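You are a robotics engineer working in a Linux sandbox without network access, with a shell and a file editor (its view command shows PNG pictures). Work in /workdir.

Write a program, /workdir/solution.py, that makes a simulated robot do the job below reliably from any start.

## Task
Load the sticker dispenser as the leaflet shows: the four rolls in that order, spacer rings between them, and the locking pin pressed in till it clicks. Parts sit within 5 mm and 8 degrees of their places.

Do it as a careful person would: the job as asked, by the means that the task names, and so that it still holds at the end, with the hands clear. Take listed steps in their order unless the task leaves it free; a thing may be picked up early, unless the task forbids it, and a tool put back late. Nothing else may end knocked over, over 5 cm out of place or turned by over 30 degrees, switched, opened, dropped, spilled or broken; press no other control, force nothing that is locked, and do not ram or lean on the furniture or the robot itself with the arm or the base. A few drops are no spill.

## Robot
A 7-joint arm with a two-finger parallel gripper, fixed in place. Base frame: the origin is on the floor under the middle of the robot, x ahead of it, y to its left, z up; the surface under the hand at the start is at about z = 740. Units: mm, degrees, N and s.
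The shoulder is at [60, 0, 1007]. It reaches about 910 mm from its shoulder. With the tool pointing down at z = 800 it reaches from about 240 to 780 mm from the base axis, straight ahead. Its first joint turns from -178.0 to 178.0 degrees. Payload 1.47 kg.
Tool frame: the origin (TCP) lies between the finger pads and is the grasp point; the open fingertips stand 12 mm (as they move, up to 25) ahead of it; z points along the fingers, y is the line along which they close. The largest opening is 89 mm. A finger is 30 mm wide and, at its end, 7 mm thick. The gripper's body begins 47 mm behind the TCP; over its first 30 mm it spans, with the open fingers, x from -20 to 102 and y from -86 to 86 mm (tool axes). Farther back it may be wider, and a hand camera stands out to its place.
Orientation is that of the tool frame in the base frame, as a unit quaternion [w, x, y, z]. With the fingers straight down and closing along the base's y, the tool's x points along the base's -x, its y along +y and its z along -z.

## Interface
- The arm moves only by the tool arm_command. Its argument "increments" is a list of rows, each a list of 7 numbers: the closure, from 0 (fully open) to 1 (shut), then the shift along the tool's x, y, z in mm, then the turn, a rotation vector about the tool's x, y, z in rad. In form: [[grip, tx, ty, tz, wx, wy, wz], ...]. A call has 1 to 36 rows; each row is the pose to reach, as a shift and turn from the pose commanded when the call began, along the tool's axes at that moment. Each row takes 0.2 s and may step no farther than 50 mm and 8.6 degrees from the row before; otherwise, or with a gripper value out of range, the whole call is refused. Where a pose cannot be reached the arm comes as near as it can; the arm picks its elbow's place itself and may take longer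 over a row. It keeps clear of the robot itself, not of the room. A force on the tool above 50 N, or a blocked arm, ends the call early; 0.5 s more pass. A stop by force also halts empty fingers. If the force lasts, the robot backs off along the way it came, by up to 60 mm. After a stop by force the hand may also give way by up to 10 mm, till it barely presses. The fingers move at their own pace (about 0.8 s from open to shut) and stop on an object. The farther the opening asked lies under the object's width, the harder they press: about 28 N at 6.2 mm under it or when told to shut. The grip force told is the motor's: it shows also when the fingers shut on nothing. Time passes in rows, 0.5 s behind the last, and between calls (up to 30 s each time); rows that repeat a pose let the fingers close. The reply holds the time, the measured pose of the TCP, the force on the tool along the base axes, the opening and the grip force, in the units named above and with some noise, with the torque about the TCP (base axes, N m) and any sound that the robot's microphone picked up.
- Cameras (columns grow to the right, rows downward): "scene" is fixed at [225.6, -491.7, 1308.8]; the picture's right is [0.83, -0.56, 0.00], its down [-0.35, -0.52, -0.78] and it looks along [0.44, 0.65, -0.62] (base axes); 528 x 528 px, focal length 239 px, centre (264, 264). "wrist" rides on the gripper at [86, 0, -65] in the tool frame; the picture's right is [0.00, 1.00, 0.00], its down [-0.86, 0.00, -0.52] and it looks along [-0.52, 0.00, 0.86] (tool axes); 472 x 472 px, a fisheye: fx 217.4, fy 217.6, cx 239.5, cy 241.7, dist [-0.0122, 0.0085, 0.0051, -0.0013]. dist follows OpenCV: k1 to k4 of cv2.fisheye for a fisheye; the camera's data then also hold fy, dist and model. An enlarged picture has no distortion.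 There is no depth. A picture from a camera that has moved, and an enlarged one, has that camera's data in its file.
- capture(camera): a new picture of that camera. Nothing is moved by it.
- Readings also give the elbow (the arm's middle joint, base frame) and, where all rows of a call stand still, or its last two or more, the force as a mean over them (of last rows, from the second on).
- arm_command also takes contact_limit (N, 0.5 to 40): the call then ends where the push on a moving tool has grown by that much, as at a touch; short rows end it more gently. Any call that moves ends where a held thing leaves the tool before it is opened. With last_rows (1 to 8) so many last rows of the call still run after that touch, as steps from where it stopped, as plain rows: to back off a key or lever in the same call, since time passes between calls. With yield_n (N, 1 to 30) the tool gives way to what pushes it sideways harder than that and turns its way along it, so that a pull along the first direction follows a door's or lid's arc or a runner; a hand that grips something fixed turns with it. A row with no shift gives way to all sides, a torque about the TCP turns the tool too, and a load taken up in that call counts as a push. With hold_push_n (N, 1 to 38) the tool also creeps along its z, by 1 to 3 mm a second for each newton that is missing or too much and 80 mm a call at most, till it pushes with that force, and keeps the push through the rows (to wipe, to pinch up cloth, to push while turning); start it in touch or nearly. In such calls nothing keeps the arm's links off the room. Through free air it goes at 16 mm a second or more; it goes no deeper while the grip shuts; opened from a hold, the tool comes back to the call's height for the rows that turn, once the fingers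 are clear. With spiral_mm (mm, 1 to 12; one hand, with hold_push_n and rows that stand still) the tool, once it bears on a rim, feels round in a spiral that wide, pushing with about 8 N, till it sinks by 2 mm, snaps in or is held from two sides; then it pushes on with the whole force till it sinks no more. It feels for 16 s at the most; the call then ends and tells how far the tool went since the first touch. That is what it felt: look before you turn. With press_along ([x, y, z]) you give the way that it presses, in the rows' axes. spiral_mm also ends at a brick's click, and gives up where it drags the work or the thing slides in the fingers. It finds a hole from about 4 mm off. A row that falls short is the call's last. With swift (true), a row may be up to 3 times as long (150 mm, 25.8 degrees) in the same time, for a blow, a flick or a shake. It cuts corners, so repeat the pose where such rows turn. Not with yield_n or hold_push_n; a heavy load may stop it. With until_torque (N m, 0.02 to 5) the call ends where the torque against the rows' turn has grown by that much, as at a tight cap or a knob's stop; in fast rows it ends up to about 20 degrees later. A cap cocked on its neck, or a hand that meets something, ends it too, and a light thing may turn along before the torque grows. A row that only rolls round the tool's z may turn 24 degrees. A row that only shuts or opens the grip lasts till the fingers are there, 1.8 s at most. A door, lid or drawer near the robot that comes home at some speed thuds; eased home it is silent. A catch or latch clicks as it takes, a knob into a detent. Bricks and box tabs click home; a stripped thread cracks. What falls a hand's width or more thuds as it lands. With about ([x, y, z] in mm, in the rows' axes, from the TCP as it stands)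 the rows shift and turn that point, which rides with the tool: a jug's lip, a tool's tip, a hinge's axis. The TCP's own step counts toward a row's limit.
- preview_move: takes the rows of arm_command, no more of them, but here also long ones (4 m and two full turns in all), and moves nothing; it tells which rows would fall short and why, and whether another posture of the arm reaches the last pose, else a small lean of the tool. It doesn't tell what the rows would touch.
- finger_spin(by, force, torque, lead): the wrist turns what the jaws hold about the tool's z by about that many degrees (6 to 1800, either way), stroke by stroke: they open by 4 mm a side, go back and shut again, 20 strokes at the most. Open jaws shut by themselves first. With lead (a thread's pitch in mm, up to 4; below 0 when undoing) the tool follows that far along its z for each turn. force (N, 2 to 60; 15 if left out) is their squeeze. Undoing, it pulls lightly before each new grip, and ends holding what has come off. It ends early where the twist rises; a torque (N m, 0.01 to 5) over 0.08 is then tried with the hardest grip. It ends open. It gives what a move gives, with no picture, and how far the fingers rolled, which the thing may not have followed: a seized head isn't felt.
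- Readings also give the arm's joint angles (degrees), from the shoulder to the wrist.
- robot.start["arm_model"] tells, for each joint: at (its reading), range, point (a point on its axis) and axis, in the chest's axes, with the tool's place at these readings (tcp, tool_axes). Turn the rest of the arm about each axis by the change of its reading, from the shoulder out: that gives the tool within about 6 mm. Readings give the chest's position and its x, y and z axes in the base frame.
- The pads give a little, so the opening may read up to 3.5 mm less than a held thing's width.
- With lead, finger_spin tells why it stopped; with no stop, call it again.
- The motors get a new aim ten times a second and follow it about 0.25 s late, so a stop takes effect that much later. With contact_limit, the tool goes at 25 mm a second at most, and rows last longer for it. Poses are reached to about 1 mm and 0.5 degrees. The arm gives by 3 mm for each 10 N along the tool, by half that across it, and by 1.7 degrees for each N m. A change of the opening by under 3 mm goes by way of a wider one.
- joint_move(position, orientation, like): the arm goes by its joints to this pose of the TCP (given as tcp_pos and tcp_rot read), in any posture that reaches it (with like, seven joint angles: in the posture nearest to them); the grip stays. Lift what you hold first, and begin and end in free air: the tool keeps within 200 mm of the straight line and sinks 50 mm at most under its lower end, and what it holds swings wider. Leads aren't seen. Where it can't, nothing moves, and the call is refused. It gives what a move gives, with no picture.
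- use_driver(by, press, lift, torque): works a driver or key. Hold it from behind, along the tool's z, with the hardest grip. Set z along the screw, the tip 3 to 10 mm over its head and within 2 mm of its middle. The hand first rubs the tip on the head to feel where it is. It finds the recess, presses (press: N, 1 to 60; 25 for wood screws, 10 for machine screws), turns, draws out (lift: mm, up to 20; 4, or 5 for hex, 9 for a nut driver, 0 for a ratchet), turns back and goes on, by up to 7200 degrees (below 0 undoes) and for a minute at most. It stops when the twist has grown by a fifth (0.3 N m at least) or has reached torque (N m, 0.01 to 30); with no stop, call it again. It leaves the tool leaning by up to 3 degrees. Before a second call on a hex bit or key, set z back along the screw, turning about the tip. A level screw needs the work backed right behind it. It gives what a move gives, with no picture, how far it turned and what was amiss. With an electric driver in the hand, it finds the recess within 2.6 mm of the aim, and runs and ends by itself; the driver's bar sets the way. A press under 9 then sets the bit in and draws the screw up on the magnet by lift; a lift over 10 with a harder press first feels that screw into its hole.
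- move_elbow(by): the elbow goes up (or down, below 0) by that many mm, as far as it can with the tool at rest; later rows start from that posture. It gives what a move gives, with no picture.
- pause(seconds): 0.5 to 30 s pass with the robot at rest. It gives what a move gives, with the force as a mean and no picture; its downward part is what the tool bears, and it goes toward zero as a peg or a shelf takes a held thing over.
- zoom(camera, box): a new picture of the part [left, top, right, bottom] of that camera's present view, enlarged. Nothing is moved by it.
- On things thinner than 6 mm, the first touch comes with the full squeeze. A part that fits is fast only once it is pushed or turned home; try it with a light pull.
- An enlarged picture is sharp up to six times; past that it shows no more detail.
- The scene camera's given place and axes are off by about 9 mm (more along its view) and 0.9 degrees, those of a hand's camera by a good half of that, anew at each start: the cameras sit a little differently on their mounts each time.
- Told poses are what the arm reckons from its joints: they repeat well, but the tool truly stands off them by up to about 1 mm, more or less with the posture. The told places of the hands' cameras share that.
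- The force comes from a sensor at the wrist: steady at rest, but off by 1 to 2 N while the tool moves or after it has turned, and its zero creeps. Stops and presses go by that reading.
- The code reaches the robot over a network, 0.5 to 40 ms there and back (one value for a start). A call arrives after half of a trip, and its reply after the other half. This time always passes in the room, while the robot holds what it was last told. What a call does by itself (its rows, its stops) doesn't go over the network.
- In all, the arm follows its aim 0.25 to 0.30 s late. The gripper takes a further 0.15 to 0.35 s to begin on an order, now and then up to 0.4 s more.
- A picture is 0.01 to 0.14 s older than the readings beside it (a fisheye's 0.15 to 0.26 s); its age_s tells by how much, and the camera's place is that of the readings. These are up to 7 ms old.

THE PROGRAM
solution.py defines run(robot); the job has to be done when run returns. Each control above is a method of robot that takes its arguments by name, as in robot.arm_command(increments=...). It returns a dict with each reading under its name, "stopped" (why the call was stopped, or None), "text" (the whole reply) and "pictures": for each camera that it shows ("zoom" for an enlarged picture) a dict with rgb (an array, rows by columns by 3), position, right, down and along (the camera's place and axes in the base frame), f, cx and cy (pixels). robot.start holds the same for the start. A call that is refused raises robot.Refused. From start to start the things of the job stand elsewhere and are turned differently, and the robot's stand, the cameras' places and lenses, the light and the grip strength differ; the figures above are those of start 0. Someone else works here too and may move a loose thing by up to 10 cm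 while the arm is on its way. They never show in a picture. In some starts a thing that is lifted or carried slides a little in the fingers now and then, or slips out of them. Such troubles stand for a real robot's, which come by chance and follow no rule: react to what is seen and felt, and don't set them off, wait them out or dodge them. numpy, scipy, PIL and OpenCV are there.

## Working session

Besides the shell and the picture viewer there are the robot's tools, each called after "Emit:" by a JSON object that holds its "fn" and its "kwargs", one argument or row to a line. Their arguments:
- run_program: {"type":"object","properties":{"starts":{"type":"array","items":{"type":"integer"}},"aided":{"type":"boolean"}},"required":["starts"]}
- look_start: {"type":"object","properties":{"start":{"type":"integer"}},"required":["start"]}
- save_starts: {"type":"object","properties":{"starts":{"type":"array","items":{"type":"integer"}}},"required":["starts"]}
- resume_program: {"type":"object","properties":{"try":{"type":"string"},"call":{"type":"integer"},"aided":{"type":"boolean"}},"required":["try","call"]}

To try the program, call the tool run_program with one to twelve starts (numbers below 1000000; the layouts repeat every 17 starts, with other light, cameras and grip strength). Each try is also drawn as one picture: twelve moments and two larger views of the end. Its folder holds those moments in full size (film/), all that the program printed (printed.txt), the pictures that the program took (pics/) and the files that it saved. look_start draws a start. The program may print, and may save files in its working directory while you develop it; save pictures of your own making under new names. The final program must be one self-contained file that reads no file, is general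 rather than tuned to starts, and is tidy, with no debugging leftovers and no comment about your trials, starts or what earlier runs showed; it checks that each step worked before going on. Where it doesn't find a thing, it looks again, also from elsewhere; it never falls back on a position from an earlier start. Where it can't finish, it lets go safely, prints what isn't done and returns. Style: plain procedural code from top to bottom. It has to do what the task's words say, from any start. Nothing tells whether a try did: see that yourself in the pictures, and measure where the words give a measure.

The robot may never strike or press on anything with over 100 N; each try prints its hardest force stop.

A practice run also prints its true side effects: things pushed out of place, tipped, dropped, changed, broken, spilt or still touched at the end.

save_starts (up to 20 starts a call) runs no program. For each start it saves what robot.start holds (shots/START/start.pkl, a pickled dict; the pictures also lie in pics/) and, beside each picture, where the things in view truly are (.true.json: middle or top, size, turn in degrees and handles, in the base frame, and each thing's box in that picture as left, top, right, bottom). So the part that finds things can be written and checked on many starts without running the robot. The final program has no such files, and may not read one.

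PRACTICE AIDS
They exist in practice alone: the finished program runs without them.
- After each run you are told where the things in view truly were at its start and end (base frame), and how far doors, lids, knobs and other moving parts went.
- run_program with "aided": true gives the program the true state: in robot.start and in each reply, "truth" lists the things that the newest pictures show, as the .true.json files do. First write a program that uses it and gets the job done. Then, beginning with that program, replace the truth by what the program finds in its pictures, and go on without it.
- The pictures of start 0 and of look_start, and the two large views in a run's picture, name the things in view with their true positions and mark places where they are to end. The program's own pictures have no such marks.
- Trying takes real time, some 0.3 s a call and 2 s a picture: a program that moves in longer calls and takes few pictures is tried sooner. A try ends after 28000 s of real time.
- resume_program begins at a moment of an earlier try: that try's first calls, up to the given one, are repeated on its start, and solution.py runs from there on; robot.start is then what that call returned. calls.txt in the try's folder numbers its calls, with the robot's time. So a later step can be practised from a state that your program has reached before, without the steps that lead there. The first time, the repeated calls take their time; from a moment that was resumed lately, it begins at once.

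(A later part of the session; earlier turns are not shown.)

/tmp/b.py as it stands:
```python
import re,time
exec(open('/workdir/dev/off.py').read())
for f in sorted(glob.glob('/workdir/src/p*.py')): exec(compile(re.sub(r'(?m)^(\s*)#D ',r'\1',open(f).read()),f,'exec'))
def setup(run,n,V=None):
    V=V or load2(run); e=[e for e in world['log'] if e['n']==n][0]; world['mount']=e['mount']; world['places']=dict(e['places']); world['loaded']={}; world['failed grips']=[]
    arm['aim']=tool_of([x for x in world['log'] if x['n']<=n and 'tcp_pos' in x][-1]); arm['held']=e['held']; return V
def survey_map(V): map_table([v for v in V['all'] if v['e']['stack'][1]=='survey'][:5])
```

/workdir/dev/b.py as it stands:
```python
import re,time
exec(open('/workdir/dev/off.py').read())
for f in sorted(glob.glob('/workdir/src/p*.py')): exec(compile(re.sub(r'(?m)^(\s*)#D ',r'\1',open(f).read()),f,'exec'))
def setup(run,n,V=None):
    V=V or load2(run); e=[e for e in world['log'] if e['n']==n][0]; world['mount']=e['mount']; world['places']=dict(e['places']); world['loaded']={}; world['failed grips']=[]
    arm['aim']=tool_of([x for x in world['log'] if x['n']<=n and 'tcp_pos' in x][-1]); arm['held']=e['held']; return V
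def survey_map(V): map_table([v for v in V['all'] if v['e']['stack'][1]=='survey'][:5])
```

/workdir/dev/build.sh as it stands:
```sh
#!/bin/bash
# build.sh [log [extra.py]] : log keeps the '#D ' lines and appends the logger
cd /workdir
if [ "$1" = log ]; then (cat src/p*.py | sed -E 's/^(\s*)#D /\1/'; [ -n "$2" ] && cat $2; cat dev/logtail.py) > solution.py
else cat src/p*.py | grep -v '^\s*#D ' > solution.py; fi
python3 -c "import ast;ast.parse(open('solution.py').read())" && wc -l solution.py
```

```bash
cd /workdir; cat src/p4_motion.py
```

```text
# ---------------------------------------------------------------- moving

def note(reply):
    """Keep the readings of a reply, and the commanded pose in step with them."""
    w, x, y, z = reply["tcp_rot"]
    arm["tool"] = frame(Rotation.from_quat([x, y, z, w]).as_matrix(), reply["tcp_pos"])
    arm.update(opening=reply["grip_width"], force=np.array(reply["wrist_force"]), joints=reply["joint angles"])
    arm["clicked"] = arm.get("clicked") or "snap" in str(reply.get("heard"))
    arm.setdefault("aim", arm["tool"])
    return reply


def between(a, b, share):
    return frame(turn(share * turn_of(b[:3, :3] @ a[:3, :3].T)) @ a[:3, :3], a[:3, 3] + share * (b - a)[:3, 3])


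def angle_apart(a, b):
    return np.linalg.norm(turn_of(a[:3, :3].T @ b[:3, :3]))


def apart(a, b):
    """How far two poses are apart; a degree counts as 2 mm."""
    return max(distance(a, b), 2 * angle_apart(a, b))


def line(start, goal, step):
    count = max(1, int(np.ceil(max(distance(start, goal) / step, angle_apart(start, goal) / 8.1))))
    return [between(start, goal, (k + 1) / count) for k in range(count)]


def send(poses, opening=None, **options):
    """Run through the poses; give the reason if the arm did not get to the last."""
    if opening is not None:
        arm["grip"] = float(np.clip(1 - opening / FULL_OPENING, 0, 1))
    for first in range(0, len(poses), 36):
        start, chunk = arm["aim"], poses[first:first + 36]
        steps = [inverse(start) @ pose for pose in chunk]
        rows = [[arm["grip"], *step[:3, 3].tolist(), *np.radians(turn_of(step[:3, :3])).tolist()] for step in steps]
        stopped = note(arm["robot"].arm_command(increments=rows, **options))["stopped"]
        arm["aim"] = chunk[-1]
        short = apart(arm["aim"], arm["tool"]) > 4 and first + 36 >= len(poses)
        if stopped or short and np.linalg.norm(arm["force"]) < 4:
            way = [pose for a, b in zip([start] + chunk, chunk) for pose in line(a, b, 0.25)]
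            nearest = min(way, key=lambda pose: distance(pose, arm["tool"]))
            arm["aim"] = nearest if apart(nearest, arm["tool"]) < 2 else arm["tool"]
        if arm["held"] and (arm["opening"] < arm["least opening"] or "left the tool" in str(stopped)):
            name, arm["held"] = arm["held"][0], None
            raise Trouble(f"the part '{name}' has slipped out of the fingers")
        if stopped or short:
            return stopped or "the arm fell short"
    return None


def rest(poses):
    """Run through the poses in free air and come to rest."""
    stopped = send(poses + poses[-1:] * 2)
    if stopped and apart(arm["tool"], poses[-1]) < 15:
        stopped = send(poses[-1:] * 4)
    if stopped:
        raise Trouble(f"a move ended early ({stopped})")
    arm["aim"] = between(arm["aim"], arm["tool"], 0.3)


def move(goal, step=20):
    rest(line(arm["aim"], goal, step))


def feel(goal, limit, step=5.0, tries=2):
    """Go straight to the goal, but end at a touch that is felt on each try; tell whether the goal was reached."""
    return any(not send(line(arm["aim"], goal, step), contact_limit=limit) for _ in range(tries))


def set_opening(opening):
    send([arm["aim"]], opening)


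def posture(pose):
    """With the elbow up: the wrist's distance from the shoulder, and the angles of the last two joints."""
    ahead = pose[:3, 2]
    flange = forearm = pose[:3, 3] - WRIST_LENGTH * ahead - SHOULDER
    for _ in range(4):
        offset = unit(forearm - (forearm @ ahead) * ahead)
        wrist = flange - WRIST_OFFSET * offset
        stretch = np.linalg.norm(wrist)
        corner = (FOREARM ** 2 + stretch ** 2 - UPPER_ARM ** 2) / (2 * FOREARM * stretch)
        forearm = turn(unit(np.cross(Z, wrist)) * (np.degrees(np.arccos(min(corner, 1))) + FOREARM_BEND)) @ wrist
    bend = angle_between(forearm, ahead) * np.sign(np.cross(forearm, ahead) @ np.cross(Z, wrist))
    return stretch, bend, np.degrees(np.arctan2(-offset @ pose[:3, 1], offset @ pose[:3, 0]))


def reachable(pose, spare=6):
    """Can the arm take the pose with something to spare, in mm of stretch and half as many degrees?"""
    stretch, bend, roll = posture(pose)
    return 240 < stretch < UPPER_ARM + FOREARM - 8 - spare and 7 + spare / 2 < bend < 165 and abs(roll) < 166 - spare / 2


def room_for(shape, pose, places):
    """About how near a shape comes to the table and to the things at these places, up to 30 mm."""
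    least = min(30.0, (shape["points"] @ pose[2, :3]).min() + pose[2, 3] - world["table"])
    for name, place in places.items():
        if distance(pose, place) < shape["size"] + shape_of(name)["size"]:
            least = gap(shape, pose, shape_of(name), place, least)
    return least


def clearance(pose, opening, places=None, held=None):
    """The room for the hand, with what it holds."""
    movers = [(hand_shape(round(opening)), pose)] + ([(shape_of(held[0]), pose @ held[1])] if held else [])
    return min(room_for(shape, at, world["places"] if places is None else places) for shape, at in movers)


def lifted(pose, height=TRAVEL_HEIGHT):
    return shifted(pose, Z * max(world["table"] + height - pose[2, 3], 0))


def way_out(pose, backward=True):
    """Poses that lead from the work up to travelling height, at first straight back or upward between the pads."""
    direction = -pose[:3, 2] if backward else unit(Z - pose[:3, 1] * pose[2, 1])
    way = [shifted(pose, length * direction) for length in (0, 12, 30, 60)]
    return way + [lifted(way[-1])]


def follow(way, step=20):
    rest([pose for a, b in zip([arm["aim"]] + way, way) for pose in line(a, b, step)])


def ease_in(goal, direction, near):
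    """Push the held part straight on to the goal, giving way sideways where it binds.

    A head-on stop at the outset ends it, or a firm one within the distance near of the goal. Gives how far the hand stays short.
    """
    free, stuck = arm["force"], 0
    length = left = (goal - arm["tool"])[:3, 3] @ direction
    marks = [length]
    while marks[-1] > 0:
        marks.append(max(0, marks[-1] - (1 if marks[-1] < 6 else 2 if marks[-1] > length - 24 or marks[-1] < 11 else 5)))
    for _ in range(25):
        ahead = [mark for mark in marks if mark < (goal - arm["aim"])[:3, 3] @ direction - 0.3] or [0]
        stopped = send([shifted(goal, -mark * direction) for mark in ahead], contact_limit=3.5)
        if stopped:
            send([shifted(arm["aim"], direction)] * 3)
        before, left, push = left, (goal - arm["tool"])[:3, 3] @ direction, arm["force"] - free
        against, stuck = -push @ direction, stuck + 1 if left > before - 0.5 else 0
        sideways = push + against * direction
        #D dbg('ease', float(left), float(against), sideways, bool(stopped))
        missed = left > length - 7 and against > 2 and np.linalg.norm(sideways) < 0.4 * against
        if not stopped or missed or stuck > 2 or left < near and against > 3:
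            break
        goal = shifted(goal, np.clip(0.2 * sideways, -0.7, 0.7))
    return left


def polar(pose):
    """A pose as azimuth, radius and height about the first joint, the tool's spin, and its lean."""
    out = pose[:3, 3] - SHOULDER
    local = turn(-Z * bearing(out)) @ pose[:3, :3]
    lean, roll = turn_onto(-Z, local[:, 2]), posture(pose)[2]
    spin = wrap(bearing(lean.T @ local[:, 0]) + roll) - roll
    return np.array([bearing(out), np.hypot(out[0], out[1]), pose[2, 3], spin, *turn_of(lean)])


def from_polar(azimuth, radius, height, spin, *lean):
    """Without spin and lean the fingers point down, with the camera on the side away from the robot."""
    rotation = turn(Z * azimuth) @ turn(lean) @ turn(Z * spin) @ turn(X * 180)
    return frame(rotation, SHOULDER * [1, 1, 0] + radius * heading(azimuth) + height * Z)


def swing(goal, radius, height):
    """Poses that lead up to a height and round to the goal; if a radius is given, at that radius."""
    up, over = lifted(arm["aim"], height), lifted(goal, height)
    first, last = polar(up), polar(over)
    first[1], last[1] = radius or first[1], radius or last[1]
    dense = [from_polar(*(first + (last - first) * s)) for s in np.linspace(0, 1, 120)]
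    way = line(arm["aim"], up, 30)
    for pose, following in zip(dense, dense[1:] + [over]):
        if distance(way[-1], following) > 30 or angle_apart(way[-1], following) > 8:
            way += line(way[-1], pose, 30)
    return way + line(way[-1], over, 30) + (line(over, goal, 30) if distance(over, goal) > 0 else [])


def risk_of(way):
    """How badly a disc could fall on this way: worse from high up, and worse on to things than on to bare table."""
    places = np.array([pose[:3, 3] for pose in way])
    clutter = np.clip(1.5 - sample(world["room"], (places - GRID[0, 0])[:, :2] / GRID_STEP) / 40, 0, 1)
    return np.sum((clutter + 0.3) * (places[:, 2] - world["table"] - 40))


def plan_travel(goal):
    """The plainest swing to the goal that is in reach and keeps clear of things, or failing that the best.

    A disc is carried low and over bare table, as far as that can be done.
    """
    ends, rated = np.array([polar(arm["aim"])[1], polar(goal)[1]]), []
    radii = [None] + sorted(range(380, 740, 35), key=lambda radius: np.sum((ends - radius) ** 2))
    heights = [TRAVEL_HEIGHT, TRAVEL_HEIGHT + 35]
    ways = (swing(goal, radius, height) for height in heights for radius in radii)
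    if arm["held"] and arm["held"][0] != "pin":
        ways = sorted((swing(goal, radius, height) for height in [CARRY_HEIGHT] + heights for radius in radii), key=risk_of)
    for way in ways:
        gaps = [clearance(pose, arm["opening"], held=arm["held"]) for pose in [arm["aim"]] + way]
        beyond = sum(not reachable(pose, 0) for pose in way[:-1])
        rated.append((min(gaps) - min(20, gaps[0], gaps[-1]) - 3 * beyond, way))
        if rated[-1][0] > -1:
            break
    #D if arm["held"] or len(rated) > 1: dbg('carry' if rated[-1][0] > -1 else 'NO GOOD WAY', len(rated), len(way), int(max(p[2, 3] for p in way) - 740), float(max(e[0] for e in rated)))
    return max(rated, key=lambda entry: entry[0])[1]


def survey_pose(azimuth, attempt=0):
    return from_polar(azimuth, 460 + 50 * (attempt % 2), world["table"] + 320, 0, 0, -22, 0)


def unfold(pose):
    """Go to a pose by the joints, so that the elbow is up and the wrist untwisted."""
    x, y, z, w = Rotation.from_matrix(pose[:3, :3]).as_quat().tolist()
    try:
        note(arm["robot"].joint_move(position=pose[:3, 3].tolist(), orientation=[w, x, y, z],
                                     like=[float(polar(pose)[0]), -15, 0, 110, 0, 45, 0]))
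    except arm["robot"].Refused:
        return
    arm["aim"] = pose if apart(pose, arm["tool"]) < 2 else arm["tool"]


def travel(goal):
    """Swing to the goal, and keep the elbow up; if it has gone far round, unfold the arm first, high over the table."""
    if abs(arm["joints"][2]) > 75:
        high = survey_pose(polar(arm["aim"])[0])
        send(plan_travel(high))
        if arm["tool"][2, 3] > high[2, 3] - 40:
            unfold(high)
    rest(plan_travel(goal))
    if abs(arm["joints"][2]) > 30:
        note(arm["robot"].move_elbow(by=200))
        rest([arm["aim"]])


def look_from(eye, spin=0, pitch=0):
    """Bring the camera to the eye's place, or as near to it as reach and room allow."""
    azimuth, radius = bearing(eye - SHOULDER), np.linalg.norm((eye - SHOULDER)[:2])
    for inward, tilt in product(range(0, 400, 20), sorted((0, 12, 24, 36), key=lambda tilt: abs(tilt - pitch))):
        pose = from_polar(azimuth, max(radius, 380) - inward, eye[2], spin, 0, 0, 0) @ frame(turn(Y * tilt))
        pose = shifted(pose, -pose[:3, :3] @ world["mount"][:3, 3])
        pose[2, 3] = max(pose[2, 3], world["table"] + TRAVEL_HEIGHT)
        if reachable(pose) and clearance(pose, arm["opening"], held=arm["held"]) > 15:
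            return travel(pose)
    raise Trouble("there is no place to look from")


def look_at(point, spin, pitch=0, away=250):
    """Bring the point into the middle of the picture."""
    look_from(point + away * turn(Z * (bearing(point - SHOULDER) + spin)) @ turn(Y * (31 - pitch)) @ Z, spin, pitch)


def snapshot():
    return make_view(arm["robot"].capture(camera="wrist")["pictures"]["wrist"], arm["opening"])


def close_up(point, radius):
    """An enlarged picture of what lies within the radius round the point."""
    lens = world["lens"] | {"tool": arm["tool"]}
    limits = np.array(lens["image"].shape[1::-1])
    half = np.clip(lens["f"] * np.arctan(radius * pixels_per_mm(lens, point) / lens["f"]), 40, limits.min() / 2 - 1)
    middle = np.clip(project(lens, point), half, limits - half)
    corners = [int(value) for value in (*(middle - half), *(middle + half))]
    return make_view(arm["robot"].zoom(camera="wrist", box=corners)["pictures"]["zoom"], arm["opening"])
```

```bash
cd /workdir; cat dev/droptest.py; cat dev/drops.py; cat dev/meas.py; ls runs | tail -30
```

```text
# ---- practice only: let go of each disc during the swing, see where it ends
_I={'on':False,'rng':None}
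def _inject(kw):
    fr=_sys._getframe(2); names=[]
    while fr: names.append(fr.f_code.co_name); fr=fr.f_back
    if not _I['on'] or 'travel' not in names or not arm['held']: return kw
    rows=[list(r) for r in kw['increments']]; k=int(_I['rng'].integers(0,max(1,min(len(rows)-2,26))))
    n=len(rows); rows=(rows[:k+3]+[list(rows[:k+3][-1]) for _ in range(10)])[:k+10]
    for r in rows[k:k+4]: r[0]=float(np.clip(1-(arm['opening']+7)/FULL_OPENING,0,1))
    _I.update(on=False,k='%d/%d'%(k,n))
    return {'increments':rows}
def run(robot):
    begin(robot); _I['rng']=rng=np.random.default_rng(int(robot.start['pictures']['wrist']['rgb'].sum()))
    unfold(survey_pose(-80 if polar(arm["aim"])[0] < -20 else 40))
    order=get_bearings()
    for name in order:
        _TAG[0]=name; key=name.split()[0]
        tilt=0
        def where(): return [(*[int(c) for c in t['centre']],t.get('tilt')) for t in _TRUTH[0] if key in t['name'] and 'cradle' not in t['name']]
        try:
            recover(); pose=look_at_disc(name)
            if pose is None: continue
            world['places'][name]=pose
            pick_up(name,lambda seat,spare: plan_threading(name,-50,seat,spare)); before=where(); _I['on']=True
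            thread_disc(name,-50)
        except (Trouble,KeyError) as e:
            at=arm['tool'][:3,3]; robot.pause(seconds=6); recover(); send([arm['aim']])
            new=[w for w in where() if all(np.linalg.norm(np.subtract(w[:3],b[:3]))>8 for b in before)] if not _I['on'] and 'k' in _I else str(e)
            dbg('RESULT',name,tilt,_I.pop('k',''),at.round(),new,[int(np.hypot(w[0]-at[0],w[1]-at[1])) for w in new] if isinstance(new,list) else '')
        _I['on']=False
exec(open('/tmp/b.py').read())
R=[]
for run in sorted(sum((glob.glob('/workdir/runs/%s*'%r) for r in sys.argv[1:]),[])):
    D=pickle.load(open(run+'/log2.pkl','rb')); L=[e for e in D['log'] if 'tcp_pos' in e]
    for i,e in enumerate(L):
        if e['held'] and e['held'][0]!='pin' and e['grip_width']<5 and 'travel' in e['stack'][:4]:
            rows=np.array(e['kw']['increments']); start=tool_of(L[i-1]); ks=np.flatnonzero(rows[:,0]<1)
            real=not len(ks); m=re.search(r'row (\d+)',e['stopped'] or '')
            k=min(len(rows)-1,max(0,int(m[1])-6 if m else 0) if real else ks[0])
            P=[start@frame(Rotation.from_rotvec(r[4:]).as_matrix(),r[1:4])@e['held'][1] for r in rows]; p=P[k]; v=distance(p,P[max(k-1,0)])*5
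            tilt=abs(np.degrees(np.arcsin(p[2,0]))); key=e['held'][0].split()[0]
            def where(x): return [(*t['centre'],t.get('tilt')) for t in x.get('truth') or [] if key in t['name'] and 'cradle' not in t['name']]
            before=where(L[i-1]); new=[]
            for x in L[i+1:i+9]:
                n=[w for w in where(x) if all(np.linalg.norm(np.subtract(w[:3],b[:3]))>8 for b in before) and not (key=='ring' and w[2] in(777,814))]
                new=n or new
            new.sort(key=lambda w:np.hypot(w[0]-p[0,3],w[1]-p[1,3]))
            under=[]
            for nm,q in e['places'].items():
                if nm in('cradle','tray','leaflet'): continue
                loc=apply(inverse(q),p[:3,3])
                if nm=='dispenser' and (abs(loc[:2])<PLATE[:2]+20).all(): under.append('disp')
                elif nm!='dispenser' and np.hypot(*(q-p)[:2,3])<75 and q[2,3]<790: under.append('part')
            w=new[0] if new else None
            R.append(('ring' if key=='ring' else 'roll',round(tilt),run[-11:].replace('_start','/'),'real' if real else '',int(p[2,3]-740),int(v),set(under) or '',int(np.hypot(w[0]-p[0,3],w[1]-p[1,3])) if w else '?',w and w[3]))
for r in sorted(R,key=lambda r:r[:2]): print(*r)
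import sys,numpy as np
# per line: start | dispenser x y yaw | blue, ring, red, ring, yellow, ring, green as x y yaw | pin x y   (all discs z 814, pin z 831 checked by eye)
W=np.array([25,12,25,12,25,12,25.]); want=-102+np.cumsum(W)-W/2
for l in sys.stdin:
    if not l.strip(): continue
    v=[float(t) for t in l.split()]; s,d,P,pin=v[0],v[1:4],np.reshape(v[4:25],(7,3)),np.array(v[25:27])
    a=np.radians(d[2]); R=np.array([[np.cos(a),np.sin(a)],[-np.sin(a),np.cos(a)]])
    q=(P[:,:2]-d[:2])@R.T; q[1::2]=q[1::2][np.argsort(q[1::2,0])]; p=R@(pin-d[:2])
    ang=abs((P[:,2]-d[2])%180-90).max()
    print(int(s),'worst off place %.1f mm'%np.hypot(q[:,0]-want,q[:,1]).max(),'worst turn %.0f deg'%ang,'pin off hole %.1f'%np.hypot(p[0]-42,p[1]))
028_start132
028_start133
028_start134
028_start135
028_start136
028_start137
028_start138
028_start139
028_start140
028_start141
028_start142
028_start143
029_start134
029_start143
030_start144
030_start145
030_start146
030_start147
030_start148
030_start149
030_start150
030_start151
030_start152
030_start153
030_start154
030_start155
031_start148
032_start131
032_start148
032_start149
```

```bash
cd /workdir; ls runs/032_start148 runs/032_start148/film; cat runs/032_start148/printed.txt; grep -n -i "thud\|left the tool" runs/032_start148/calls.txt | head; tail -5 runs/032_start148/calls.txt; tail -40 runs/032_start148/mylog.txt | cut -c1-200
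```

```text
runs/032_start148:
calls.txt
film
film.png
log2.pkl
mylog.txt
pics
printed.txt
solution.py

runs/032_start148/film:
00_0s.png
01_42s.png
02_79s.png
03_120s.png
04_150s.png
05_237s.png
06_316s.png
07_464s.png
08_580s.png
09_802s.png
10_974s.png
11_1158s.png
Trying again: the part 'ring 1' has slipped out of the fingers
Trying again: the part 'ring 1' has slipped out of the fingers
Trying again: the part 'red' has slipped out of the fingers
Trying again: the part 'ring 2' has slipped out of the fingers
Trying again: the part 'ring 3' has slipped out of the fingers
Not done: the part 'ring 3' is not to be found. Still to be put on: ring 3, green, pin.
509 1139.0 s arm_command
510 1139.0 s capture
511 1142.2 s arm_command
512 1142.2 s capture
513 1158.2 s arm_command
[486] arm_command rest<travel<survey<find_disc 12 [477.2, 194.7, 1066.1] F [0.7, 1.9, 1.3] w 88.90 J [6, -21, 17, 128, 9, 50, -7]  
[487] capture survey<find_disc<load_disc
[488] arm_command rest<travel<survey<find_disc 12 [324.0, 377.0, 1065.5] F [0.0, 1.9, 1.1] w 88.90 J [23, -23, 28, 128, 16, 51, -12]  
[489] capture survey<find_disc<load_disc
[489] green [ 393.9  -600.64  778.48] [ 0.93  0.37 -0.01]
[489] ring 3 [ 708.22 -479.27  779.62] [-0.7   0.72  0.01]
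[489] cradle 0.57848465 [ 349.22 -621.29  744.93] -154.76
[489] tray 0.6742157 [ 697.44 -126.73  749.07] -99.08
[490] arm_command rest<travel<look_from<look_at_disc 36 [579.5, -385.9, 930.1] F [0.1, 0.4, 0.9] w 88.90 J [-32, 37, -6, 72, 4, 71, -65]  
[491] arm_command rest<travel<look_from<look_at_disc 4 [552.1, -434.5, 924.1] F [0.3, 0.7, 1.2] w 88.90 J [-37, 41, -7, 66, 5, 73, -69]  
[492] zoom look_at_disc<find_disc<load_disc
[493] arm_command rest<travel<look_from<look_at_disc 14 [718.2, -492.2, 904.6] F [0.2, 1.4, 0.1] w 88.90 J [-24, 58, -21, 57, 15, 33, 6]  
[494] zoom look_at_disc<find_disc<load_disc
[494] look ring 3 0.41892064 0.54 [ 715.66 -496.77  776.69] [-0.78  0.61  0.14]
[495] arm_command rest<travel<look_from<look_at_disc 13 [673.1, -403.9, 905.0] F [0.7, 1.7, 1.0] w 88.90 J [-44, 54, 10, 51, 16, 67, -74]  
[496] zoom look_at_disc<find_disc<load_disc
[497] arm_command rest<travel<look_from<look_at_disc 23 [617.2, -479.9, 905.0] F [-0.6, 0.0, -1.8] w 88.90 J [-20, 59, -33, 48, 6, 68, 67]  
[498] move_elbow look_from<look_at_disc<find_disc<load_disc 0 [616.4, -480.0, 905.0] F [-0.2, 0.1, -1.9] w 88.90 J [-24, 57, -23, 49, -4, 67, 70]  
[499] arm_command rest<travel<look_from<look_at_disc 3 [616.5, -479.8, 905.1] F [-0.5, 0.0, -2.0] w 88.90 J [-24, 57, -23, 49, -4, 67, 70]  
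[500] zoom look_at_disc<find_disc<load_disc
[500] look ring 3 0.23 0.40 [ 723.4  -504.5   778.94] [ 0.94  0.34 -0.01]
[501] arm_command rest<travel<survey<find_disc 27 [15.8, -507.4, 1065.8] F [-0.3, 0.1, -1.2] w 88.90 J [-53, -14, -39, 119, -12, 50, 9]  
[502] move_elbow survey<find_disc<load_disc 0 [15.9, -507.5, 1065.8] F [-0.3, 0.5, -1.2] w 88.90 J [-53, -14, -39, 119, -12, 50, 9]  
[503] arm_command rest<travel<survey<find_disc 3 [15.9, -507.5, 1065.8] F [-0.3, 0.5, -1.2] w 88.90 J [-53, -14, -39, 119, -12, 50, 9]  
[504] capture survey<find_disc<load_disc
[505] arm_command rest<travel<survey<find_disc 13 [275.7, -462.9, 1064.3] F [0.0, 0.4, -0.3] w 88.90 J [-37, -12, -26, 120, -7, 49, 5]  
[506] capture survey<find_disc<load_disc
[507] arm_command rest<travel<survey<find_disc 13 [477.6, -292.5, 1064.4] F [0.2, 1.0, 0.6] w 88.90 J [-22, -11, -12, 120, -4, 49, 3]  
[508] capture survey<find_disc<load_disc
[509] arm_command rest<travel<survey<find_disc 13 [567.9, -45.0, 1064.2] F [0.2, 1.4, 1.6] w 88.90 J [-7, -10, 2, 120, 1, 49, -1]  
[510] capture survey<find_disc<load_disc
[511] arm_command rest<travel<survey<find_disc 13 [522.1, 215.3, 1064.4] F [0.4, 1.6, 1.4] w 88.90 J [8, -11, 16, 120, 4, 49, -3]  
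[512] capture survey<find_disc<load_disc
[512] green [ 394.03 -599.47  777.55] [ 0.92  0.39 -0.03]
[512] ring 3 [ 556.11 -751.74  777.36] [ 0.72  0.69 -0.06]
[512] cradle 0.5593953 [ 350.59 -621.01  745.86] -155.21
[512] tray 0.68387926 [ 698.23 -126.27  749.8 ] -99.28
[512] PRINT Not done: the part 'ring 3' is not to be found. Still to be put on: ring 3, green, pin.
[513] arm_command rest<move<stand_down 3 [522.0, 215.5, 1064.4] F [0.4, 1.6, 1.5] w 88.90 J [8, -11, 16, 120, 4, 49, -3]  
cpu 251.2
```

```bash
cd /workdir; cat src/p1_shapes.py | sed -n 1,140p
```

```text
"""Load the sticker dispenser: rolls and spacer rings in the leaflet's order, then the locking pin.

Everything is found with the wrist camera, by fitting the known shapes to its pictures.
Lengths are in mm, angles in degrees, poses are 4 x 4 matrices in the base frame.
"""
from functools import cache
from itertools import islice, permutations, product

import cv2
import numpy as np
from scipy.spatial import ConvexHull
from scipy.spatial.transform import Rotation

X, Y, Z = np.eye(3)
ROLLS = ("red", "green", "blue", "yellow")

# The arm.
SHOULDER = np.array([60.0, 0.0, 1007.0])
UPPER_ARM, FOREARM, FOREARM_BEND, WRIST_OFFSET, WRIST_LENGTH = 297.7, 351.2, 12.75, 76.0, 247.0
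FULL_OPENING = 88.8
TRAVEL_HEIGHT, CARRY_HEIGHT = 160.0, 120.0  # of the TCP over the table; the lower one with a disc
# The dispenser: origin under the middle of its plate, x along the rod to its tip.
PLATE = np.array([119.6, 54.6, 12.6])  # half its length, half its width, its height
ROD_HEIGHT, ROD_RADIUS = 75.0, 12.0
ROD_ROOT, ROD_HOLE, ROD_TIP = -102.0, 42.1, 58.1
# The pin: origin in the middle of its head, x along it to its tip.
HEAD_HALF, HEAD_RADIUS, PIN_COLLAR, PIN_TIP = 8.2, 8.7, 28.3, 55.2
PIN_START, PIN_HOME = 14.0, PIN_TIP - PIN_COLLAR  # how deep it goes in freely, and when it is home
# The leaflet: origin in the middle of its lower edge, x to the reader's right, y away from the reader.
SHEET_UP = np.array([0.0, np.sin(np.radians(25)), np.cos(np.radians(25))])
# The places on which the table is mapped.
GRID_STEP = 5.0
GRID = np.stack(np.meshgrid(np.arange(-300, 1100, GRID_STEP), np.arange(-1000, 1000, GRID_STEP), [0.0]), -1)[:, :, 0]

arm = {}    # the robot, its last readings and the pose last commanded
world = {}  # what has been found out so far


class Trouble(Exception):
    """A step went wrong and may be tried again."""


class Lost(Exception):
    """The job cannot be finished."""


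# ---------------------------------------------------------------- poses

def unit(v):
    return v / np.linalg.norm(v, axis=-1, keepdims=True)


def heading(angle):
    return np.array([np.cos(np.radians(angle)), np.sin(np.radians(angle)), 0.0])


def bearing(v):
    return np.degrees(np.arctan2(v[1], v[0]))


def wrap(angle):
    return (angle + 180) % 360 - 180


def turn(degrees):
    """The rotation for a rotation vector given in degrees."""
    return Rotation.from_rotvec(degrees, degrees=True).as_matrix()


def turn_of(rotation):
    return Rotation.from_matrix(rotation).as_rotvec(degrees=True)


def angle_between(a, b):
    return np.degrees(np.arccos(np.clip(unit(a) @ unit(b), -1, 1)))


def turn_onto(a, b):
    """The shortest rotation that takes direction a to direction b."""
    axis = np.cross(a, b)
    return turn(axis / (np.linalg.norm(axis) + 1e-12) * angle_between(a, b))


def frame(rotation=np.eye(3), place=(0, 0, 0)):
    pose = np.eye(4)
    pose[:3, :3], pose[:3, 3] = rotation, place
    return pose


def along(axis, place):
    """A pose whose x runs along the axis and whose y is level."""
    return frame(turn(Z * bearing(axis)) @ turn(Y * (angle_between(axis, Z) - 90)), place)


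def shifted(pose, by):
    return frame(pose[:3, :3], pose[:3, 3] + by)


def apply(pose, points):
    return np.asarray(points, float) @ pose[:3, :3].T + pose[:3, 3]


def inverse(pose):
    return frame(pose[:3, :3].T, -pose[:3, 3] @ pose[:3, :3])


def distance(a, b):
    return np.linalg.norm(a[:3, 3] - b[:3, 3])


# ---------------------------------------------------------------- shapes, made of convex solids

def box(xs, ys, zs):
    return np.array(list(product(xs, ys, zs)), float)


def lathe(profile, height=0.0, sides=40):
    """The corners of a body turned about x, from pairs of x and radius."""
    angles = np.arange(sides) * 2 * np.pi / sides
    return np.array([[x, r * np.cos(a), height + r * np.sin(a)] for x, r in profile for a in angles])


def curve(points, normals):
    """A closed line on a surface, as edge samples: point, direction and the normals on its two sides."""
    directions = unit(np.roll(points, -1, 0) - np.roll(points, 1, 0))
    normals = np.broadcast_to(normals, points.shape)
    return np.stack([points, directions, normals, normals], 1)


def make_shape(solids, curves=(), spacing=4.0):
    """Faces and edge samples of a thing, from pairs of corner points and colour."""
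    faces, edges, colours = [], [], []
    for corners, colour in solids:
        hull = ConvexHull(corners)
        faces.append(np.unique(hull.equations.round(5), axis=0))
        for i, k in product(range(len(hull.simplices)), range(3)):
            j = hull.neighbors[i, k]
            first, second = hull.equations[i, :3], hull.equations[j, :3]
            if j > i and first @ second < 0.99999:
                a, b = corners[np.delete(hull.simplices[i], k)]
```

```bash
cd /workdir; grep -n "ring 3\|PRINT" runs/032_start148/mylog.txt | cut -c1-200 | head -60
```

```text
39:[30] ring 3 [705.98 -71.88 779.93] [ 0.16  0.99 -0.  ]
113:[77] PRINT Trying again: the part 'ring 1' has slipped out of the fingers
132:[90] ring 3 [705.71 -73.6  779.01] [ 0.14  0.99 -0.02]
155:[105] PRINT Trying again: the part 'ring 1' has slipped out of the fingers
180:[123] ring 3 [705.49 -73.76 779.75] [ 0.16  0.99 -0.02]
276:[189] PRINT Trying again: the part 'red' has slipped out of the fingers
303:[208] ring 3 [705.87 -73.03 779.54] [ 0.16  0.99 -0.02]
391:[263] PRINT Trying again: the part 'ring 2' has slipped out of the fingers
410:[278] ring 3 [705.93 -73.64 779.56] [ 0.16  0.99 -0.02]
532:[363] look ring 3 0.9015219 0.78 [707.2  -71.51 781.57] [ 0.16  0.99 -0.01]
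533:[363] grip ring 3 0 [1. 0. 0.] [-10.55   0.     2.  ] 57.70 {'opening': np.float64(74.7), 'backward': True} 14 0.51 [array([ 0.,  0., 55.])]
538:[367] refit ring 3 0.9727845 [0.58 1.61 0.45] 0.53
545:[372] PRINT Trying again: the part 'ring 3' has slipped out of the fingers
563:[388] ring 3 [ 537.7  -731.5   778.83] [ 0.77  0.63 -0.06]
570:[392] look ring 3 0.49029255 0.71 [ 543.76 -740.82  779.71] [-0.89 -0.36  0.28]
577:[398] look ring 3 0.29 0.61 [ 557.89 -749.53  775.79] [ 0.65  0.76 -0.02]
582:[402] look ring 3 0.25 0.64 [ 557.22 -749.1   778.69] [ 0.68  0.74 -0.01]
602:[420] ring 3 [ 550.   -720.65  758.63] [0.03 0.02 1.  ]
612:[427] look ring 3 0.38 0.56 [ 545.67 -738.83  774.77] [ 0.54  0.84 -0.01]
617:[431] look ring 3 0.24 0.65 [ 557.49 -749.45  778.43] [ 0.67  0.75 -0.03]
629:[441] ring 3 [ 782.4  -413.71  779.81] [0.46 0.89 0.07]
638:[447] look ring 3 0.33 0.40 [ 776.58 -407.98  777.8 ] [-0.77  0.62 -0.15]
643:[451] look ring 3 0.28706113 0.45 [ 771.2  -425.2   772.71] [-0.81  0.58  0.05]
652:[459] look ring 3 0.39 0.64 [ 766.47 -421.63  772.76] [ 0.77 -0.61  0.16]
664:[469] ring 3 [ 809.28 -426.02  781.08] [ 0.65  0.76 -0.02]
673:[475] look ring 3 0.30 0.55 [ 788.21 -421.82  779.67] [ 0.04  1.   -0.03]
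678:[479] look ring 3 0.23 0.46 [ 793.07 -418.73  778.18] [ 0.31  0.95 -0.07]
690:[489] ring 3 [ 708.22 -479.27  779.62] [-0.7   0.72  0.01]
698:[494] look ring 3 0.41892064 0.54 [ 715.66 -496.77  776.69] [-0.78  0.61  0.14]
705:[500] look ring 3 0.23 0.40 [ 723.4  -504.5   778.94] [ 0.94  0.34 -0.01]
719:[512] ring 3 [ 556.11 -751.74  777.36] [ 0.72  0.69 -0.06]
722:[512] PRINT Not done: the part 'ring 3' is not to be found. Still to be put on: ring 3, green, pin.
```

View /workdir/runs/032_start148/film/08_580s.png

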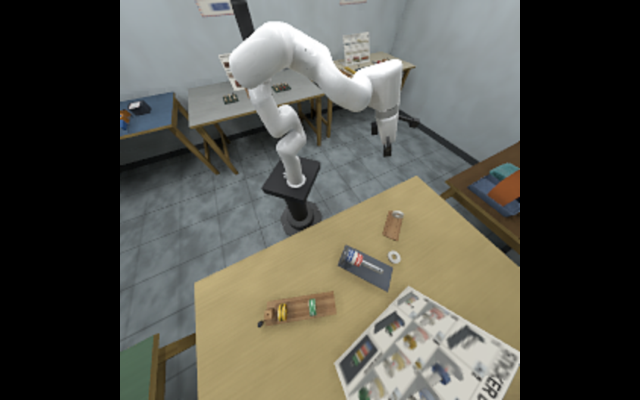

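```bash
cd /workdir; sed -n '263p;264p;300p;372p;373p;388p' runs/032_start148/calls.txt; sed -n 533,548p runs/032_start148/mylog.txt | cut -c1-260
```

```text
263 562.0 s arm_command
264 563.2 s arm_command
300 652.8 s arm_command
372 792.3 s arm_command
373 793.5 s arm_command
388 817.7 s capture
[363] grip ring 3 0 [1. 0. 0.] [-10.55   0.     2.  ] 57.70 {'opening': np.float64(74.7), 'backward': True} 14 0.51 [array([ 0.,  0., 55.])]
[364] arm_command rest<travel<close_on<pick_up 6 [709.5, -60.1, 905.3] F [-0.2, 0.2, -0.8] w 88.90 J [-21, 42, 26, 70, -19, 72, -77]  
[365] arm_command set_opening<close_on<pick_up<load_disc 1 [709.4, -60.1, 905.2] F [-0.3, 0.2, -0.7] w 74.90 J [-22, 42, 26, 70, -19, 72, -77]  
[366] arm_command rest<move<close_on<pick_up 5 [709.0, -60.1, 843.3] F [0.1, -0.1, -0.4] w 74.90 J [-22, 46, 24, 75, -20, 64, -76]  
[367] zoom glance_at<close_on<pick_up<load_disc
[367] refit ring 3 0.9727845 [0.58 1.61 0.45] 0.53
[368] arm_command rest<move<close_on<pick_up 3 [709.4, -60.1, 838.0] F [0.1, -0.1, -0.6] w 74.90 J [-22, 46, 24, 75, -20, 63, -76]  
[369] arm_command <genexpr><feel<close_on<pick_up 11 [709.7, -61.5, 783.1] F [0.1, 0.0, 0.0] w 74.90 J [-21, 50, 23, 77, -21, 57, -74]  
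[370] arm_command set_opening<close_on<pick_up<load_disc 1 [709.7, -61.3, 783.1] F [-0.2, -0.2, 0.3] w 57.60 J [-21, 50, 23, 77, -21, 57, -74]  
[371] arm_command <genexpr><feel<<genexpr><pick_up 11 [709.0, -61.5, 838.9] F [0.0, 0.1, -0.7] w 57.60 J [-21, 46, 24, 75, -20, 63, -75]  
[371] carry 1 13 134 0.00
[372] arm_command rest<travel<thread_disc<load_disc 15 [710.6, -209.9, 869.4] F [0.0, -1.8, 0.0] w 0.00 J [-24, 48, 14, 65, -19, 67, -48] thud, thud stopped in row 8: the held thing left the tool; the commanded pose is now the measured one
[372] PRINT Trying again: the part 'ring 3' has slipped out of the fingers
[373] arm_command set_opening<recover<regroup<load_disc 1 [711.3, -206.2, 869.2] F [0.3, 0.5, 0.7] w 24.80 J [-24, 48, 14, 65, -19, 66, -49]  
[374] arm_command recover<regroup<load_disc 3 [711.2, -206.2, 905.3] F [0.2, 0.1, 0.6] w 24.80 J [-24, 46, 14, 62, -18, 71, -50]  
[375] arm_command set_opening<recover<regroup<load_disc 1 [711.4, -206.4, 905.5] F [-0.1, 0.1, 0.4] w 88.90 J [-24, 46, 14, 62, -18, 71, -50]  
```

```bash
cd /workdir; ls /tmp/b.py || cp dev/b.py /tmp/b.py; cat /tmp/b.py; timeout 550 python3 dev/drops.py 020 022 023 024 2>&1 | grep -v "^roll" | head -90
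```

```text
/tmp/b.py
import re,time
exec(open('/workdir/dev/off.py').read())
for f in sorted(glob.glob('/workdir/src/p*.py')): exec(compile(re.sub(r'(?m)^(\s*)#D ',r'\1',open(f).read()),f,'exec'))
def setup(run,n,V=None):
    V=V or load2(run); e=[e for e in world['log'] if e['n']==n][0]; world['mount']=e['mount']; world['places']=dict(e['places']); world['loaded']={}; world['failed grips']=[]
    arm['aim']=tool_of([x for x in world['log'] if x['n']<=n and 'tcp_pos' in x][-1]); arm['held']=e['held']; return V
def survey_map(V): map_table([v for v in V['all'] if v['e']['stack'][1]=='survey'][:5])
ring 0 020/43  162 39  48 0
ring 0 022/37  117 0 {'part'} ? None
ring 0 022/37  124 115 {'disp'} 73 0
ring 0 022/43  124 16 {'disp'} 2 90
ring 0 022/43  118 29  2056 180
ring 0 022/57  126 139 {'disp'} 231 90
ring 0 022/57  125 135  87 14
ring 0 022/57  121 151  114 90
ring 0 022/59  118 142 {'part'} 123 0
ring 0 022/59  119 139 {'part'} 91 0
ring 0 022/59  126 136 {'disp'} 25 90
ring 0 022/61  122 57  20 90
ring 0 022/61  126 73  40 180
ring 0 022/64  123 148  71 0
ring 0 022/64  122 152  45 90
ring 0 022/65  142 79 {'disp'} 4 90
ring 0 023/75 real 118 142  24 180
ring 0 023/81 real 127 139  40 90
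ring 1 022/37  118 133  83 171
ring 1 022/61  118 85  ? None
ring 1 022/64  119 150  79 90
ring 1 023/83 real 119 65  219 90
ring 2 020/37  161 139  118 180
ring 2 020/65  170 149  47 0
ring 2 022/65  123 147  55 19
ring 2 022/66  121 52  12 90
ring 2 022/66  120 57  9 90
ring 3 022/66  120 63  192 90
ring 4 020/65  176 149 {'disp'} 132 90
ring 4 022/65  160 147 {'disp'} 87 90
ring 6 020/61  107 0 {'part'} 106 180
ring 6 020/61  107 0  103 180
ring 13 020/64  121 72 {'part'} ? None
ring 14 020/43  133 105 {'part'} 2755 0
ring 14 020/57  180 6 {'disp'} 20 90
ring 14 020/65  175 6 {'disp'} 728 90
ring 20 020/59  128 60 {'part'} 36 180
ring 21 020/37  180 109 {'disp'} 92 0
ring 21 020/37  162 118 {'part'} 2817 90
ring 21 020/59  128 60 {'part'} 38 159
ring 28 020/66  175 6 {'disp'} 15 180
ring 34 020/64  171 149  134 0
ring 35 020/43  228 42  114 180
ring 35 020/57  174 145 {'disp'} 109 180
ring 35 020/57  179 143 {'disp'} 122 0
ring 35 020/59  161 145  199 0
ring 35 020/61  166 70  150 180
ring 35 020/64  177 149  133 18
ring 35 020/66  159 145  191 0
ring 35 020/66  171 148 {'disp'} 62 161
```

```bash
cd /workdir; dev/build.sh; cp solution.py dev/solution_033.py; rm -rf dev/src_033; cp -r src dev/src_033; grep -n -i "dbg\|#D\|open(\|pickle\|truth\|trial\|start [0-9]\|debug\|sleep" solution.py; python3 -m pyflakes solution.py 2>&1 | head; awk 'length>135' solution.py | wc -l; grep -n "print(" solution.py
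```

```text
1767 solution.py
python3.13: No module named pyflakes
0
1065:            print("Looking again:", trouble)
1625:            print("Trying again:", trouble)
1735:            print("Trying again:", trouble)
1750:            print("While clearing the hand:", trouble)
1764:        print("Done:", ", ".join(order), "and the pin are in place.")
1766:        print(f"Not done: {trouble}. Still to be put on: {', '.join(missing)}.")
```

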